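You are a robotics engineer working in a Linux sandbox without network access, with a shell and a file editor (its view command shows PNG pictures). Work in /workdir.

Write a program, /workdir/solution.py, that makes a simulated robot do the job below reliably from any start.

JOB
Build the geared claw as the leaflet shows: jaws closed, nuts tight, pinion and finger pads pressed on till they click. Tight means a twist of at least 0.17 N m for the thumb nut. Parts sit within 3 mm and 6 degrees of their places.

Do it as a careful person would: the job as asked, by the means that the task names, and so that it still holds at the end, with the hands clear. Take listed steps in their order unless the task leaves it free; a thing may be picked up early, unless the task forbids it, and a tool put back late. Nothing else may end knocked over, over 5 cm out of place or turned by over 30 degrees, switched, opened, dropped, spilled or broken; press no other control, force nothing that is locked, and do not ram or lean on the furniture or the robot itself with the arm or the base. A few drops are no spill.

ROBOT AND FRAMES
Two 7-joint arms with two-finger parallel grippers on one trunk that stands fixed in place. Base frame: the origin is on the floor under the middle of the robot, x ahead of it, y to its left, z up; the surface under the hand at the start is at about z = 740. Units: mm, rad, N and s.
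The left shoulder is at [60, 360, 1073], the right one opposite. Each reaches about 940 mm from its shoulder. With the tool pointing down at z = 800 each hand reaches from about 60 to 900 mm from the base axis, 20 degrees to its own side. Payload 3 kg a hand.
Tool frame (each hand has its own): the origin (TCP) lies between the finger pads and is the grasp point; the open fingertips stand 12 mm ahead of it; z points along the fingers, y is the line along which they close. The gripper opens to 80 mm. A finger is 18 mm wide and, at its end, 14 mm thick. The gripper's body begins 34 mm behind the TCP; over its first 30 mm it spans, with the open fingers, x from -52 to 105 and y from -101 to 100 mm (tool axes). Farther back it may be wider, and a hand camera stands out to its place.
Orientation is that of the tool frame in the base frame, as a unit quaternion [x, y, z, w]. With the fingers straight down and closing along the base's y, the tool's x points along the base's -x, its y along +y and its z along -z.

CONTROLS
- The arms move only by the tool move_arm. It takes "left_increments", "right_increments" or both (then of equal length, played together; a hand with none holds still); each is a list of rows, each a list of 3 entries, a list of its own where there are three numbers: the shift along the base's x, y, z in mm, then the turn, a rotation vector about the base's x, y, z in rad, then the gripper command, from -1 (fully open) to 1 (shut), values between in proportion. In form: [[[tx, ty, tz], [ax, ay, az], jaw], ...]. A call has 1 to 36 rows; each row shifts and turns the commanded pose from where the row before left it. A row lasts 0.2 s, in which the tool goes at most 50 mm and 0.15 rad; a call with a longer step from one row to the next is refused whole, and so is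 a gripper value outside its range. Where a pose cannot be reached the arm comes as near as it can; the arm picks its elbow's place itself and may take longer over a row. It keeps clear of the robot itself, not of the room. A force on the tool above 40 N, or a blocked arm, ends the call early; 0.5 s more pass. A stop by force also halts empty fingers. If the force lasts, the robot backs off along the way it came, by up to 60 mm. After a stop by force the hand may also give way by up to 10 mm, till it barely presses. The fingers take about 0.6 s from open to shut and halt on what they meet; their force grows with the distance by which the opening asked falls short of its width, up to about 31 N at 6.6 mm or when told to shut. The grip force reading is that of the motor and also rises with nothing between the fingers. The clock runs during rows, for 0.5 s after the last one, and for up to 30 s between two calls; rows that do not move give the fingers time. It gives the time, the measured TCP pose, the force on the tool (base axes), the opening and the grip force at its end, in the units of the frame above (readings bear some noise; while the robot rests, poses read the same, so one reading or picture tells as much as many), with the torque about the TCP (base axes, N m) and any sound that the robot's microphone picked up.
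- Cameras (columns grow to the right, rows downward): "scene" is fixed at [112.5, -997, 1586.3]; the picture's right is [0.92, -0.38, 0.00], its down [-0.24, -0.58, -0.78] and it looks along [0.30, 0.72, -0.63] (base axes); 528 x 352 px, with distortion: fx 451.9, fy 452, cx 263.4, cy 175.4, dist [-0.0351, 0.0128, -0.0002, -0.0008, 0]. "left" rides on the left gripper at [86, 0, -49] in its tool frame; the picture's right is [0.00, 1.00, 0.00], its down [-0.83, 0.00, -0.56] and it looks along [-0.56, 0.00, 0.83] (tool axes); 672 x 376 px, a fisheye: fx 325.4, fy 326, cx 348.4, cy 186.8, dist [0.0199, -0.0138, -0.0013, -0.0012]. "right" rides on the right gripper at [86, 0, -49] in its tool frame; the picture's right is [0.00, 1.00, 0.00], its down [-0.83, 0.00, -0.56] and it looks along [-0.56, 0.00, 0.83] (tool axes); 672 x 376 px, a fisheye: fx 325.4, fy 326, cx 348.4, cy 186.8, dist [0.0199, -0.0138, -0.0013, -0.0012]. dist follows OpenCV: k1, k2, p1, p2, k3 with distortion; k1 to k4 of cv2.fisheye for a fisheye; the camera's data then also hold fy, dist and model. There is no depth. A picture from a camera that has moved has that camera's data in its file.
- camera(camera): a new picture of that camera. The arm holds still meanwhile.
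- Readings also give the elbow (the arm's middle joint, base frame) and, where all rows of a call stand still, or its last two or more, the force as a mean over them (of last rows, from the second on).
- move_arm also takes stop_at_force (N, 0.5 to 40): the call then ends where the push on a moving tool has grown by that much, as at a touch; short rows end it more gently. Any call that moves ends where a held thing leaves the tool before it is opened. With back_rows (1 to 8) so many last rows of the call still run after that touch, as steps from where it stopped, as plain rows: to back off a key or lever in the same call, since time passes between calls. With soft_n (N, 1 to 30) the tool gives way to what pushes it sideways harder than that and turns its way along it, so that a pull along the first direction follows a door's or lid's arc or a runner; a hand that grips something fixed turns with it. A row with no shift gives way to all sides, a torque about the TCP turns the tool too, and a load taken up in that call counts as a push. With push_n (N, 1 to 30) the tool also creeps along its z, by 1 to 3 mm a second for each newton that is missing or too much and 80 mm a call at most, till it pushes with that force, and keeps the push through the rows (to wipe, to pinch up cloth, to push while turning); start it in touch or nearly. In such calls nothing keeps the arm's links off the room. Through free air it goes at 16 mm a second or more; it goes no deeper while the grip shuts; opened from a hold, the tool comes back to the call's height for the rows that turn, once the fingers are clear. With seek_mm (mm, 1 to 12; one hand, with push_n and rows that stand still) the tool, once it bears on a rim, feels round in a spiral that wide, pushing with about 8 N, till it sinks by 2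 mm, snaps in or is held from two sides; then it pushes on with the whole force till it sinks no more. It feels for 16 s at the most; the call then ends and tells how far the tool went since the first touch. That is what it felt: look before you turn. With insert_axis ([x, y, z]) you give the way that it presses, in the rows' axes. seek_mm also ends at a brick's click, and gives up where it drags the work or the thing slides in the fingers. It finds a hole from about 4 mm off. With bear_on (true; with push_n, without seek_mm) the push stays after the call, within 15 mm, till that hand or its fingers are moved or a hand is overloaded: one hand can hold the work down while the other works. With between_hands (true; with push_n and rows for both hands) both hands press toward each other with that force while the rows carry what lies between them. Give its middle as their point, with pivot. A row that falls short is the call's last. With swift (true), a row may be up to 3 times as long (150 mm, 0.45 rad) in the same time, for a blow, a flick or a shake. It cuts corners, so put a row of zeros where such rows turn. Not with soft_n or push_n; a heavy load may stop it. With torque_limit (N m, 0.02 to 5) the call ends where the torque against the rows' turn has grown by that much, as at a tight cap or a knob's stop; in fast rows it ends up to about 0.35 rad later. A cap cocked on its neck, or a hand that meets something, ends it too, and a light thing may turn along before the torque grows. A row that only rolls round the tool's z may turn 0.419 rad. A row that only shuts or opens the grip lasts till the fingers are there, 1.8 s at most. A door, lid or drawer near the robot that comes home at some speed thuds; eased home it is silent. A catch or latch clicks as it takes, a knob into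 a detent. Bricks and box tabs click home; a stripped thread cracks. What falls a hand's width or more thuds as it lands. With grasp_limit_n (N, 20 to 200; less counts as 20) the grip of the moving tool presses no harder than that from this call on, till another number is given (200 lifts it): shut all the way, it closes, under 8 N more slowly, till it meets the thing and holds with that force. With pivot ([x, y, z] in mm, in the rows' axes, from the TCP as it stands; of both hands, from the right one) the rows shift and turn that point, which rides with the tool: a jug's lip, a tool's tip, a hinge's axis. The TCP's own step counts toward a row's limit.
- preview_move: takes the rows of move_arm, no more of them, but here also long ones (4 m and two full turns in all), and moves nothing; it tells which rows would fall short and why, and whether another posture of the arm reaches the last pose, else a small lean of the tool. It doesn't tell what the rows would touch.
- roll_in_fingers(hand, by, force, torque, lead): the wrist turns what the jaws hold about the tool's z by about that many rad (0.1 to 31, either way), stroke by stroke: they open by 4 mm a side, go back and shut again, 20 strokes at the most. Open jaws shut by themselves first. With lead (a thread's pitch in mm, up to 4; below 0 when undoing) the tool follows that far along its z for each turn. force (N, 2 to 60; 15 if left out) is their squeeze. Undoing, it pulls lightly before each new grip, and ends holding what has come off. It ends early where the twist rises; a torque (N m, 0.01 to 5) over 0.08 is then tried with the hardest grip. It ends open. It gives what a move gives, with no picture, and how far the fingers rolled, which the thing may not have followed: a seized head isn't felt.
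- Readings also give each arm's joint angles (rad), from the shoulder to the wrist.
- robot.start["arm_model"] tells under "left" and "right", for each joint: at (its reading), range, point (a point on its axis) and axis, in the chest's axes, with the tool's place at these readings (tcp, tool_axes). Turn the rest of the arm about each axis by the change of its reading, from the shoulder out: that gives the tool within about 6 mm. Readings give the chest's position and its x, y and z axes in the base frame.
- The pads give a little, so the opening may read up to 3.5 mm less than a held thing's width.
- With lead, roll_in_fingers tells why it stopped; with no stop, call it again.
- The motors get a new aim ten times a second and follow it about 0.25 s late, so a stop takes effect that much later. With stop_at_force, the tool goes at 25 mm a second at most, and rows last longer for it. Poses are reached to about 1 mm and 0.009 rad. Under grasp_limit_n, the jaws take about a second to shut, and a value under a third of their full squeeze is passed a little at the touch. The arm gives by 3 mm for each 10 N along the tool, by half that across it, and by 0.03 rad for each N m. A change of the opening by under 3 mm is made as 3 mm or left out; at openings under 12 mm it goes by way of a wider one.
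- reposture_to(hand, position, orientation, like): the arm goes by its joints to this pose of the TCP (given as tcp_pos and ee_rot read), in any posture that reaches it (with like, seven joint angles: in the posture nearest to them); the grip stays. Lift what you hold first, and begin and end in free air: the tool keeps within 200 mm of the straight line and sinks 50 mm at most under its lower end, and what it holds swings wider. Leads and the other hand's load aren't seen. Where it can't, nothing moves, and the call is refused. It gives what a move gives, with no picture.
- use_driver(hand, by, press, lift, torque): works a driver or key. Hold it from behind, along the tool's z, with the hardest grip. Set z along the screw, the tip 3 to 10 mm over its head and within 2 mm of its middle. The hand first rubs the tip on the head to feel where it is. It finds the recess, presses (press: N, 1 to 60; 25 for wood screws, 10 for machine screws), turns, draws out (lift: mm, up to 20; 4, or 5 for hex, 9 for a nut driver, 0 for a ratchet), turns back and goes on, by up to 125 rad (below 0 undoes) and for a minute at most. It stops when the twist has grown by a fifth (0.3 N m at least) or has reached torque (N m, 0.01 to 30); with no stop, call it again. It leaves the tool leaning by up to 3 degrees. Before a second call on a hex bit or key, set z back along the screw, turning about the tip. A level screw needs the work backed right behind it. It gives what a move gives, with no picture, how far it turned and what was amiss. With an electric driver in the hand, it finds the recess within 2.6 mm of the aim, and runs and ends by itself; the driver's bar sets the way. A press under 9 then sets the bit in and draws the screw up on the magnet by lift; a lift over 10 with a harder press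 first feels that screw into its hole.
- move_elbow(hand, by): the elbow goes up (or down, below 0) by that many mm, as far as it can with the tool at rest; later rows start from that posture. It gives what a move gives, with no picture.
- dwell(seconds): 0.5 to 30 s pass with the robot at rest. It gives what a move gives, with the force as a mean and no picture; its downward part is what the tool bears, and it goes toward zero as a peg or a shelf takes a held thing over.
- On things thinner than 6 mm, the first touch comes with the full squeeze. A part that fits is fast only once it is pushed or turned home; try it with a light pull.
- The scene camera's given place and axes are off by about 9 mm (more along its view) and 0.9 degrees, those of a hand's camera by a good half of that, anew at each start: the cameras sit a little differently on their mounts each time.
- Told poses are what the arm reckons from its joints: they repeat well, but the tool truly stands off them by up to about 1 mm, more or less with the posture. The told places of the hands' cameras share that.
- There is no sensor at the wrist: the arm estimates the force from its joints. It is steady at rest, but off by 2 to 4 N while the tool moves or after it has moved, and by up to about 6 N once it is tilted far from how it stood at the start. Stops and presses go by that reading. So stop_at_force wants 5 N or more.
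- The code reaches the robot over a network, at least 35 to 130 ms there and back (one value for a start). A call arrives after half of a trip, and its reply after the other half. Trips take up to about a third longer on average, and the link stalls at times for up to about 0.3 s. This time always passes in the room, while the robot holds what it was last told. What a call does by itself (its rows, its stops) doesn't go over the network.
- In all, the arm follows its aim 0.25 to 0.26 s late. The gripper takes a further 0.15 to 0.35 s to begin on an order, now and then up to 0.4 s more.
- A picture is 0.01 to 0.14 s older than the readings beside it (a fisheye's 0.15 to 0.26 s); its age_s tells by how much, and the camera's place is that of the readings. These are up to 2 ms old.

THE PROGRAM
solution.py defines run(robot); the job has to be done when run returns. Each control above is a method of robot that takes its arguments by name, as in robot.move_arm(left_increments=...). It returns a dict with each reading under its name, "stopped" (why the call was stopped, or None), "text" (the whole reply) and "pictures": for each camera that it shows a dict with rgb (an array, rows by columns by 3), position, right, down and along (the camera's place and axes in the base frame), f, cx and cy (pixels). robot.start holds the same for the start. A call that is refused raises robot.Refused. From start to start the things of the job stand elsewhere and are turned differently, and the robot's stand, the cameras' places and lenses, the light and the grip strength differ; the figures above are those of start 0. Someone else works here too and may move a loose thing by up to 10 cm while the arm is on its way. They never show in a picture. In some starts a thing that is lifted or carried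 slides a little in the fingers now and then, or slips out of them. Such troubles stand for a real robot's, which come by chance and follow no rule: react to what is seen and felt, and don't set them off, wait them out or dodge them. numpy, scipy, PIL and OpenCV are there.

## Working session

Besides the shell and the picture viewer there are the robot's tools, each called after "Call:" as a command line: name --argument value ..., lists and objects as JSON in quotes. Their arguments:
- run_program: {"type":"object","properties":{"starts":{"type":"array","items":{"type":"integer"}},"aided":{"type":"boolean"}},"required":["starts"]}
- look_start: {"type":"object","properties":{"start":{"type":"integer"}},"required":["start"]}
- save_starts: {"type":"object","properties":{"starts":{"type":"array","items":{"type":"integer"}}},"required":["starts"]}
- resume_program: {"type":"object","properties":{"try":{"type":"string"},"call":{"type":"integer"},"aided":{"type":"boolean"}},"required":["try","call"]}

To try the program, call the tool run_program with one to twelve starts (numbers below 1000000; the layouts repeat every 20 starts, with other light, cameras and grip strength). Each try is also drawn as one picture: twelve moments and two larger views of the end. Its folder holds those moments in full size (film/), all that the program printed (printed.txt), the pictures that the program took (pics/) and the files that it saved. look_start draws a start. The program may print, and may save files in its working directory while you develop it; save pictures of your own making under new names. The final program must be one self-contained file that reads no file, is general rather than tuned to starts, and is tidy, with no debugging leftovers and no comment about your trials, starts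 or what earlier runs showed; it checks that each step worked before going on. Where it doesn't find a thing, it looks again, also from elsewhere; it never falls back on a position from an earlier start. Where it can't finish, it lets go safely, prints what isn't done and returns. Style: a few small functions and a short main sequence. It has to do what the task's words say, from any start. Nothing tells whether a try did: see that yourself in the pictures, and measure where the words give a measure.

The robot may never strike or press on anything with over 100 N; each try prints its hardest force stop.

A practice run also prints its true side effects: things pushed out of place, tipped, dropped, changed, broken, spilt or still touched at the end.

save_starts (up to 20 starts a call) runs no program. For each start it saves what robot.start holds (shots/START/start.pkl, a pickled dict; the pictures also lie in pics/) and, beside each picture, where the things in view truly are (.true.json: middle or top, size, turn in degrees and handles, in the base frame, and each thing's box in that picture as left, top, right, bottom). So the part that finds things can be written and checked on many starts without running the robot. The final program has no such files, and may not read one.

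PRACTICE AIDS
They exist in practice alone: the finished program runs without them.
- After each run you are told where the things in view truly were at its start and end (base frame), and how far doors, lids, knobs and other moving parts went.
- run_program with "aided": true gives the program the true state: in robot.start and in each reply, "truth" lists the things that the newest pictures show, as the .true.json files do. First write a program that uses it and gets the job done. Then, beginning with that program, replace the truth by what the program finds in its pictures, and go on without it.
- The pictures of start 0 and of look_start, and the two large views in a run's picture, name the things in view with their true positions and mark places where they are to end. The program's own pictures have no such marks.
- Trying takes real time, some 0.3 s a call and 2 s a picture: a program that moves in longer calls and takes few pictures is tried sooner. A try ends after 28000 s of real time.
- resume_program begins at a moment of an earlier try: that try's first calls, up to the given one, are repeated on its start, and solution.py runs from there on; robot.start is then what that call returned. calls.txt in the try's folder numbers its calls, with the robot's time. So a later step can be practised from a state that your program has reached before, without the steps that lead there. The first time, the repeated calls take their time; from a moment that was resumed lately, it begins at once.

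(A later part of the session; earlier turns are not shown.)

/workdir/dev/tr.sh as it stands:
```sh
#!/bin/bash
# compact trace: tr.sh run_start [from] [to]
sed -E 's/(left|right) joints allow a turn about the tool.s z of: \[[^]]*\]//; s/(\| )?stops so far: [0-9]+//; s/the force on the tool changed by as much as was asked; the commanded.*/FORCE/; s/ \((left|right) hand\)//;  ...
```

```bash
cd /workdir; ls -la runs | tail -12; ls -la runs/015_*; free -m; df -h /workdir /tmp | cat; W=200 dev/tr.sh 015_start11 | grep -v -e follow_claw -e survey -e examine -e ' goal' -e pick_up | sed 's/ F \[[^]]*\]//'
```

```text
drwxr-xr-x  4 agent agent 4096 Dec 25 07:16 014_start3
drwxr-xr-x  4 agent agent 4096 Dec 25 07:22 014_start6
drwxr-xr-x  4 agent agent 4096 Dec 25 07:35 014_start7
drwxr-xr-x  4 agent agent 4096 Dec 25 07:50 015_start0
drwxr-xr-x  4 agent agent 4096 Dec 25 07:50 015_start10
drwxr-xr-x  4 agent agent 4096 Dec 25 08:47 015_start11
drwxr-xr-x  4 agent agent 4096 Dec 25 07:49 015_start14
drwxr-xr-x  4 agent agent 4096 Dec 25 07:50 015_start18
drwxr-xr-x  4 agent agent 4096 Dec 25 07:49 015_start2
drwxr-xr-x  4 agent agent 4096 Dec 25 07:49 015_start3
drwxr-xr-x  4 agent agent 4096 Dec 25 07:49 015_start4
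drwxr-xr-x  4 agent agent 4096 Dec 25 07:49 015_start9
runs/015_start0:
total 128
drwxr-xr-x  4 agent agent  4096 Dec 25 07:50 .
drwxr-xr-x 44 agent agent  4096 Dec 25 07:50 ..
drwxr-xr-x  2 agent agent 12288 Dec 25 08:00 .link
-rw-r--r--  1 agent agent 20136 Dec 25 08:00 joints.txt
drwxr-xr-x  2 agent agent  4096 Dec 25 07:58 pics
-rw-r--r--  1 agent agent     0 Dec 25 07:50 printed.txt
-rw-r--r--  1 agent agent 68465 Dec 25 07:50 solution.py
-rw-r--r--  1 agent agent  9303 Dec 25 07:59 trace.txt

runs/015_start10:
total 124
drwxr-xr-x  4 agent agent  4096 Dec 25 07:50 .
drwxr-xr-x 44 agent agent  4096 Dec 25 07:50 ..
drwxr-xr-x  2 agent agent 12288 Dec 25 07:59 .link
-rw-r--r--  1 agent agent 18858 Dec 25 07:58 joints.txt
drwxr-xr-x  2 agent agent  4096 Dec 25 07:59 pics
-rw-r--r--  1 agent agent     0 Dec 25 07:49 printed.txt
-rw-r--r--  1 agent agent 68465 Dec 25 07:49 solution.py
-rw-r--r--  1 agent agent  8085 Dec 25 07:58 trace.txt

runs/015_start11:
total 37288
drwxr-xr-x  4 agent agent     4096 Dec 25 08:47 .
drwxr-xr-x 44 agent agent     4096 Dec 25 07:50 ..
-rw-r--r--  1 agent agent     7576 Jan  1  1970 calls.txt
drwxr-xr-x  2 agent agent     4096 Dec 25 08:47 film
-rw-r--r--  1 agent agent  1663185 Jan  1  1970 film.png
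-rw-r--r--  1 agent agent    34824 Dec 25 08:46 joints.txt
drwxr-xr-x  2 agent agent    12288 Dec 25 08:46 pics
-rw-r--r--  1 agent agent       72 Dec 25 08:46 printed.txt
-rw-r--r--  1 agent agent 36341866 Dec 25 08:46 shots.pkl
-rw-r--r--  1 agent agent    68465 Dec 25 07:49 solution.py
-rw-r--r--  1 agent agent    17562 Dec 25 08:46 trace.txt

runs/015_start14:
total 128
drwxr-xr-x  4 agent agent  4096 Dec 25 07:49 .
drwxr-xr-x 44 agent agent  4096 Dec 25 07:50 ..
drwxr-xr-x  2 agent agent 12288 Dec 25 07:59 .link
-rw-r--r--  1 agent agent 19385 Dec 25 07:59 joints.txt
drwxr-xr-x  2 agent agent  4096 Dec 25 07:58 pics
-rw-r--r--  1 agent agent     0 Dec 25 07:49 printed.txt
-rw-r--r--  1 agent agent 68465 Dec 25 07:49 solution.py
-rw-r--r--  1 agent agent  8318 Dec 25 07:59 trace.txt

runs/015_start18:
total 116
drwxr-xr-x  4 agent agent  4096 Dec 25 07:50 .
drwxr-xr-x 44 agent agent  4096 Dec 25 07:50 ..
drwxr-xr-x  2 agent agent 12288 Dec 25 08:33 .link
-rw-r--r--  1 agent agent 15571 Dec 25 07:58 joints.txt
drwxr-xr-x  2 agent agent  4096 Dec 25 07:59 pics
-rw-r--r--  1 agent agent     0 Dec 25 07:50 printed.txt
-rw-r--r--  1 agent agent 68465 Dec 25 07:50 solution.py
-rw-r--r--  1 agent agent  7092 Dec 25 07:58 trace.txt

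runs/015_start2:
total 132
drwxr-xr-x  4 agent agent  4096 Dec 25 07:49 .
drwxr-xr-x 44 agent agent  4096 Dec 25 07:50 ..
drwxr-xr-x  2 agent agent 12288 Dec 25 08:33 .link
-rw-r--r--  1 agent agent 16716 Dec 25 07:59 joints.txt
drwxr-xr-x  2 agent agent  4096 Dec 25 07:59 pics
-rw-r--r--  1 agent agent    40 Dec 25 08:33 printed.txt
-rw-r--r--  1 agent agent 68465 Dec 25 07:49 solution.py
-rw-r--r--  1 agent agent  8843 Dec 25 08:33 trace.txt

runs/015_start3:
total 124
drwxr-xr-x  4 agent agent  4096 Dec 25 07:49 .
drwxr-xr-x 44 agent agent  4096 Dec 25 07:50 ..
drwxr-xr-x  2 agent agent 12288 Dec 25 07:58 .link
-rw-r--r--  1 agent agent 17096 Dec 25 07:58 joints.txt
drwxr-xr-x  2 agent agent  4096 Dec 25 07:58 pics
-rw-r--r--  1 agent agent     0 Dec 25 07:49 printed.txt
-rw-r--r--  1 agent agent 68465 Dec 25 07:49 solution.py
-rw-r--r--  1 agent agent  7236 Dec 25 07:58 trace.txt

runs/015_start4:
total 128
drwxr-xr-x  4 agent agent  4096 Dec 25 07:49 .
drwxr-xr-x 44 agent agent  4096 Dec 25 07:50 ..
drwxr-xr-x  2 agent agent 12288 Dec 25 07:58 .link
-rw-r--r--  1 agent agent 18374 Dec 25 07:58 joints.txt
drwxr-xr-x  2 agent agent  4096 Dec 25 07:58 pics
-rw-r--r--  1 agent agent     0 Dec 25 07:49 printed.txt
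-rw-r--r--  1 agent agent 68465 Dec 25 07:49 solution.py
-rw-r--r--  1 agent agent  8460 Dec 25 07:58 trace.txt

runs/015_start9:
total 128
drwxr-xr-x  4 agent agent  4096 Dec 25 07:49 .
drwxr-xr-x 44 agent agent  4096 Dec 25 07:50 ..
drwxr-xr-x  2 agent agent 12288 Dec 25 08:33 .link
-rw-r--r--  1 agent agent 18238 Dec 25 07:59 joints.txt
drwxr-xr-x  2 agent agent  4096 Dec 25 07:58 pics
-rw-r--r--  1 agent agent     0 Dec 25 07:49 printed.txt
-rw-r--r--  1 agent agent 68465 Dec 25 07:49 solution.py
-rw-r--r--  1 agent agent  9136 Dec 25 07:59 trace.txt
               total        used        free      shared  buff/cache   available
Mem:            3984         344        3625          13         236        3640
Swap:              0           0           0
Filesystem      Size  Used Avail Use% Mounted on
/dev/vda        252G  3.1G   79G   4% /
/dev/vda        252G  3.1G   79G   4% /
[7] find_base (565.8,-72.2,778.1|y-0.7,l0.0) leaflet(761.8,-96.2,740.1|y3.8,l27.0)
[44] calibrate right 9 (570.6,-70.0,778.1|y-0.1,l0.0) [2. 2.86 2.63] m0.73
[87] calibrate left 9 (570.6,-69.7,777.9|y0.0,l0.0) [ 3.58 -5.28 -4.29] m0.73
[87] ===== servo 0 call 41
[129] make_plan left seats=True pick(670.0,17.3,783.7|[175. 0. -0.]) e0.76 place(631.4,-50.7,791.9|[-90. -0. 0.]) e0.63 grip[0. 0. 7.] lean>0
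[150] check_load d[0.07 0.14 0.02] rot[-0. -0.06 0.09] m0.52
[153] #56 l {'saf': 7} [631.7,-50.8,807.3] w 11.3 stopped in row 5: FORCE
[155] #57 l {'saf': 7} [632.2,-51.0,807.1] w 11.3 stopped in row 3: FORCE
[163] #58 l {'push_n': 12,'seek_mm': 4} [630.1,-49.9,791.5] w 11.3 the left tool went since the first touch: [-1.5,0.8,0.0] | stopped in row 3: it sank and bears again,or is held from
[176] misfit 1.03
[176] ===== left spacer 0 call 64
[200] make_plan left seats=False pick(713.2,147.3,755.9|[-177. 25. -0.]) e0.78 place(411.8,12.4,770.3|[-120. -25. 0.]) e0.33 grip[ 0. -0. 6.] lean>40
[220] #81 reposture_to l {} [713.8,145.5,927.3] w 19.5
[239] make_plan left seats=True pick(413.3,13.8,766.9|[-120. -0. -0.]) e0.27 place(588.2,-44.8,790.6|[-120. 0. 0.]) e0.47 grip[-0. 0. 7.5] lean>0
[255] check_load d[ 0.01 0.05 -0.23] rot[-0. -0.21 0. ] m0.73
[272] misfit 0.53
[272] ===== right spacer 0 call 106
[280] make_plan left seats=True pick(507.3,214.4,767.3|[-105. -0. 0.]) e0.37 place(588.4,-93.0,790.5|[-105. -0. 0.]) e0.60 grip[-0. -0. 7.5] lean>0
[297] check_load d[-0.58 0.09 -0.4 ] rot[-0. 0.04 0. ] m0.75
[301] #121 l {'saf': 7} [589.3,-93.8,811.0] w 21.1 stopped in row 10: FORCE
[315] misfit 0.75
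[315] ===== red jaw 0 call 128
[323] make_plan left seats=True pick(598.1,127.0,774.3|[-12. 0. -0.]) e0.39 place(556.5,-38.7,800.7|[-12. -0. 0.]) e0.50 grip[ 0. -0. 8.] lean>0
[339] check_load d[ 0.17 0.02 -0.29] rot[-0. 0.33 -0.21] m0.76
[343] #143 l {'saf': 7} [557.3,-38.3,810.9] w 14.8 stopped in row 10: FORCE
[359] misfit 0.69
[359] ===== green jaw 0 call 150
[373] make_plan right seats=True pick(597.7,-266.8,774.4|[12. -0. -0.]) e0.30 place(556.1,-99.7,800.2|[12. 0. 0.]) e0.42 grip[0. 0. 7.5] lean>0
[389] check_load d[0.15 0.39 0.19] rot[ 0. 0.06 -0.04] m0.62
[394] #166 r {'saf': 7} [557.2,-99.6,811.0] w 14.8 stopped in row 11: FORCE
[395] #167 r {'saf': 7} [557.0,-100.0,810.9] w 14.8 stopped in row 3: FORCE
[399] #168 r {'push_n': 12,'seek_mm': 4} [555.5,-99.7,801.1] w 14.8 the right tool went since the first touch: [-1.5,0.5,-9.5] | stopped in row 3: it sank and bears again,or is held f
[412] misfit 0.96
[412] ===== bridge 0 call 174
[422] make_plan right seats=True pick(455.2,-289.9,774.4|[90. -0. -0.]) e0.66 place(588.3,-69.1,810.5|[90. -0. 0.]) e0.20 grip[0. 0. 9.5] lean>0
[438] check_load d[ 0. 0.28 -0.51] rot[-0. 0.18 0.14] m0.71
[443] #189 r {'saf': 7} [588.1,-69.2,810.9] w 22.6 stopped in row 9: FORCE
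[454] misfit 0.74
[454] ===== left thumb nut 0 call 195
[463] make_plan right seats=True pick(417.1,-87.9,769.2|[30. -0. -0.]) e0.46 place(588.1,-45.0,819.6|[60. -0. 0.]) e0.25 grip[ 0. -0. 7.] lean>0
[482] check_load d[-0.61 0.23 -0.24] rot[ 0. -0.02 -0.01] m0.77
[550] #211 roll_in_fingers r {'by': 31,'lead': 1,'torque': 0.3,'force': 15} [588.5,-46.7,824.4] w 38.2 fingers rolled: 18.5 | strokes: 7
[614] #212 roll_in_fingers r {'by': 31,'lead': 1,'torque': 0.3,'force': 15} [589.2,-46.7,823.6] w 38.2 fingers rolled: 15.708 | strokes: 6
[660] #213 roll_in_fingers r {'by': 31,'lead': 1,'torque': 0.3,'force': 15} [589.3,-46.5,824.1] w 38.2 fingers rolled: 3.648 | strokes: 5 | stopped: the twist at the wrist rose to t
[688] misfit 0.82
[688] ===== right thumb nut 0 call 219
[698] make_plan right seats=True pick(498.3,-248.7,769.5|[ 0. -0. 0.]) e0.44 place(589.8,-94.2,819.8|[60. -0. 0.]) e0.15 grip[0. 0. 7.] lean>0
[721] check_load d[0.09 0.24 0.03] rot[-0. 0.29 -0. ] m0.71
[725] #234 r {'saf': 7} [590.3,-94.5,833.0] w 24.2 stopped in row 4: FORCE
[727] #235 r {'saf': 7} [590.5,-94.6,832.7] w 24.2 stopped in row 3: FORCE
[744] #236 r {'push_n': 12,'seek_mm': 4} [589.5,-95.8,826.1] w 23.8 the right tool went since the first touch: [-0.5,-1.2,-0.6]
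[811] #237 roll_in_fingers r {'by': 31,'lead': 1,'torque': 0.3,'force': 15} [588.6,-94.3,823.1] w 37.8 fingers rolled: 18.675 | strokes: 7
[873] #238 roll_in_fingers r {'by': 31,'lead': 1,'torque': 0.3,'force': 15} [588.4,-94.4,821.5] w 35.9 fingers rolled: 15.708 | strokes: 6
[908] #239 roll_in_fingers r {'by': 31,'lead': 1,'torque': 0.3,'force': 15} [588.6,-95.1,821.8] w 36.3 fingers rolled: 4.154 | strokes: 4 | stopped: the twist at the wrist rose to t
[925] misfit 0.44
[937] ===== pinion 0 call 249
[950] make_plan right seats=True pick(640.3,-180.1,776.3|[60. 0. 0.]) e0.24 place(631.4,-46.2,810.3|[29. 0. 0.]) e0.41 grip[ 0. -0. 7.] lean>0
[972] check_load d[-0.42 0.03 -0.17] rot[ 0. -0.19 -0.25] m0.62
[980] #265 r {'push_n': 16} [632.0,-45.5,811.3] w 12.9
[982] #266 r {'push_n': 22} [632.8,-45.8,810.2] w 12.9 heard: snap
[1002] misfit 0.89
[1002] ===== red finger pad 0 call 273
[1020] make_plan left seats=True pick(520.3,49.0,767.9|[-75. 0. 0.]) e0.06 place(504.5,-60.4,811.5|[-76. 0. 0.]) e0.24 grip[ 0. -0. 7.] lean>0
[1042] check_load d[-0.35 -0.04 -0.12] rot[-0. 0.07 -0. ] m0.25
[1050] #290 l {'push_n': 16} [503.6,-61.4,811.5] w 16.0 heard: snap
[1066] misfit 1.10
[1066] ===== green finger pad 0 call 297
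[1085] make_plan right seats=True pick(681.1,-104.1,768.6|[150. 0. -0.]) e0.57 place(504.6,-78.9,811.7|[90. -0. 0.]) e0.13 grip[0. 0. 7.] lean>0
[1108] check_load d[-2.82 -0. -0.8 ] rot[ 0.03 -12.61 0. ] m0.32
[1108] TROUBLE it has slid too far in the fingers
[1180] ===== green finger pad 1 call 339
[1194] make_plan left seats=True pick(409.1,8.2,768.1|[-60. 0. 0.]) e0.26 place(504.5,-78.5,811.5|[-90. -0. 0.]) e0.29 grip[0. 0. 7.] lean>0
[1216] check_load d[-0.92 0. -0.19] rot[-0. 0.22 0. ] m0.51
[1221] #354 l {'saf': 7} [504.7,-78.0,820.2] w 16.0 stopped in row 5: FORCE
[1222] #355 l {'saf': 7} [505.0,-78.7,820.2] w 16.0 stopped in row 3: FORCE
[1225] #356 l {'push_n': 16} [504.6,-78.9,810.7] w 16.0 heard: snap
[1241] misfit 0.87
[1265] cpu 305.683468159
```

```bash
cd /workdir; for s in 0 2 3 4 9 10 14 18; do echo "-- $s: $(tail -1 runs/015_start$s/joints.txt | cut -c1-20)"; W=170 dev/tr.sh 015_start$s | grep -e TROUBLE -e seats=False -e preview -e leant -e Trace -e 'seek' | sed 's/ F \[[^]]*\]//'; dev/tr.sh 015_start$s | grep misfit | awk '{printf "%s ", $3}'; echo; done; cat runs/015_*/joints.txt | python3 -c "
import sys,re,numpy as np
R=[(l.split()[3],[float(x) for x in re.findall(r'-?\d+\.\d+',l[l.index('['):])]) for l in sys.stdin]
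for s in 'lr':
    A=np.array([r for k,r in R if k==s]); print(s,'j min',A[:,3:10].min(0),'max',A[:,3:10].max(0),'elbow',A[:,10:13].min(0),A[:,10:13].max(0))"
```

```text
-- 0: 211 518.9 move_arm l
[125] make_plan left seats=False pick(507.8,9.3,774.1|[-168. 0. 0.]) e0.59 place(369.8,79.9,774.1|[-160. 0. 0.]) e0.59 grip[-0. 0. -3.] lean>0
[163] make_plan left seats=False pick(370.1,80.1,781.0|[-70. -0. -0.]) e0.59 place(369.8,79.9,781.1|[-160. 0. 0.]) e0.59 grip[0. 0. 4.] lean>0
[394] #161 l {'push_n': 12,'seek_mm': 4} [455.4,-89.0,800.6] w 15.3 the left tool went since the first touch: [-1.7,0.2,-10.3] | stopped in row 3: it s
[452] #187 r {'push_n': 12,'seek_mm': 4} [456.7,-152.0,800.9] w 15.3 the right tool went since the first touch: [0.0,-2.0,-9.3] | stopped in row 3: it s
1.10 0.49 0.49 0.72 0.43 
-- 2: 185 443.7 move_arm r
[161] #60 l {'push_n': 12,'seek_mm': 4} [530.4,49.0,794.8] w 11.4 the left tool went since the first touch: [-2.3,-0.1,-0.1] | stopped in row 3: it sank 
[354] #150 r {'push_n': 12,'seek_mm': 4} [455.7,0.6,800.1] w 15.3 the right tool went since the first touch: [-1.1,0.1,-7.0] | stopped in row 3: it sank
[444] TROUBLE the thumb nut has moved
0.81 0.74 0.72 0.37 0.87 0.43 
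-- 3: 187 444.2 move_arm r
[127] make_plan left seats=False pick(780.3,12.6,773.6|[-179. 10. 0.]) e0.92 place(510.3,79.6,774.2|[-80. 10. 0.]) e0.02 grip[ 1.22 0. -2.89] lean>0
1.08 0.64 0.64 0.70 1.11 
-- 4: 196 463.6 move_arm l
[139] make_plan left seats=False pick(583.9,-41.7,773.9|[-177. 0. 0.]) e0.65 place(310.7,-119.8,773.8|[-100. -0. 0.]) e0.08 grip[-0. 0. -3.] lean>0
[298] #123 l {'push_n': 12,'seek_mm': 4} [490.3,-43.6,791.2] w 21.1 the left tool went since the first touch: [0.9,0.4,-19.9] | stopped in row 3: it sank
[399] #168 r {'push_n': 12,'seek_mm': 4} [458.1,-50.8,799.7] w 15.1 the right tool went since the first touch: [-0.9,-0.3,-10.5] | stopped in row 3: it 
0.98 0.50 0.54 0.39 0.58 
-- 9: 198 473.8 move_arm l
[161] #62 l {'push_n': 12,'seek_mm': 4} [532.5,48.7,792.7] w 11.6 the left tool went since the first touch: [0.7,-0.5,-15.9] | stopped in row 3: it sank 
[364] #155 r {'push_n': 12,'seek_mm': 4} [458.1,-0.2,799.7] w 15.4 the right tool went since the first touch: [-1.3,0.2,-7.1] | stopped in row 3: it sank
[454] make_plan left seats=False pick(615.8,131.5,755.4|[-3. -5. -0.]) e0.44 place(308.5,110.2,770.2|[160. -5. -0.]) e0.79 grip[0. 0. 4.] lean>90
1.03 0.35 0.66 0.70 0.52 0.91 
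-- 10: 205 484.1 move_arm l
[348] #150 r {'push_n': 12,'seek_mm': 4} [506.5,-100.8,800.8] w 15.0 the right tool went since the first touch: [-0.6,-0.9,-9.5] | stopped in row 3: it sa
[424] make_plan right seats=False pick(672.6,-162.1,755.3|[ -0. -10. 0.]) e0.43 place(364.9,6.1,769.3|[140. -10. -0.]) e0.34 grip[-4. -0. 11.5] lean>180
1.59 0.84 0.63 0.54 0.36 0.38 
-- 14: 212 518.8 move_arm l
[255] preview right hand would fall short: row 13 (row 13: joint 7 at its end (1 is at the shoulder); short by 0.0 mm and 0.122 rad; another posture of the arm reaches th
[255] make_plan right seats=False pick(291.7,302.4,757.3|[90. 4. -0.]) e0.70 place(311.1,-0.0,769.9|[ 0. -30. -0.]) e0.85 grip[ 4. -0. 6.] lean>20
1.14 0.51 0.32 0.32 0.60 0.68 
-- 18: 171 419.4 move_arm l
[214] #80 r {'push_n': 12,'seek_mm': 4} [539.4,57.0,790.5] w 19.8 the right tool went since the first touch: [0.4,1.6,-0.6] | stopped in row 3: it sank 
0.57 0.79 0.52 0.44 0.64 
l j min [-0.913 -0.689 -0.548  0.937 -1.215  0.04  -2.964] max [1.419 1.246 1.443 2.876 0.618 1.621 1.412] elbow [ -44.    87.8 1107. ] [ 372.   477.8 1399. ]
r j min [-1.707 -0.846 -0.705  1.058 -2.327  0.056 -3.056] max [1.319 1.663 1.723 2.908 0.679 1.817 2.079] elbow [ -43.  -548.  1021.4] [ 375.2  -92.  1400. ]
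```

```bash
cd /workdir; ls; wc -l src/* dev/*.py dev/*.sh; free -m; nproc; cat dev/build.sh
```

```text
dev
pics
runs
shots
solution.py
src
start0
v
   255 src/s1_shapes.py
   288 src/s2_vision.py
   159 src/s3_motion.py
   249 src/s4_bench.py
   127 src/s5_plan.py
   283 src/s6_job.py
    24 dev/ba0.py
    28 dev/d1.py
    19 dev/d2.py
    13 dev/e1.py
    23 dev/e2.py
    24 dev/e3.py
    15 dev/e4.py
    31 dev/e5.py
    24 dev/e6.py
    15 dev/ed.py
    67 dev/lib0.py
    11 dev/m1.py
    11 dev/m2.py
    41 dev/m3.py
    49 dev/mot.py
    24 dev/off.py
    38 dev/plans.py
    58 dev/trace.py
    88 dev/util.py
     3 dev/build.sh
     3 dev/tr.sh
  1970 total
               total        used        free      shared  buff/cache   available
Mem:            3984         345        3616          13         245        3639
Swap:              0           0           0
2
#!/bin/bash
cd /workdir; cat src/s[0-9]*.py > solution.py; [ "$1" = final ] || cat dev/trace.py >> solution.py; python3 -c "
import ast; ast.parse(open('solution.py').read())"; wc -l solution.py
```

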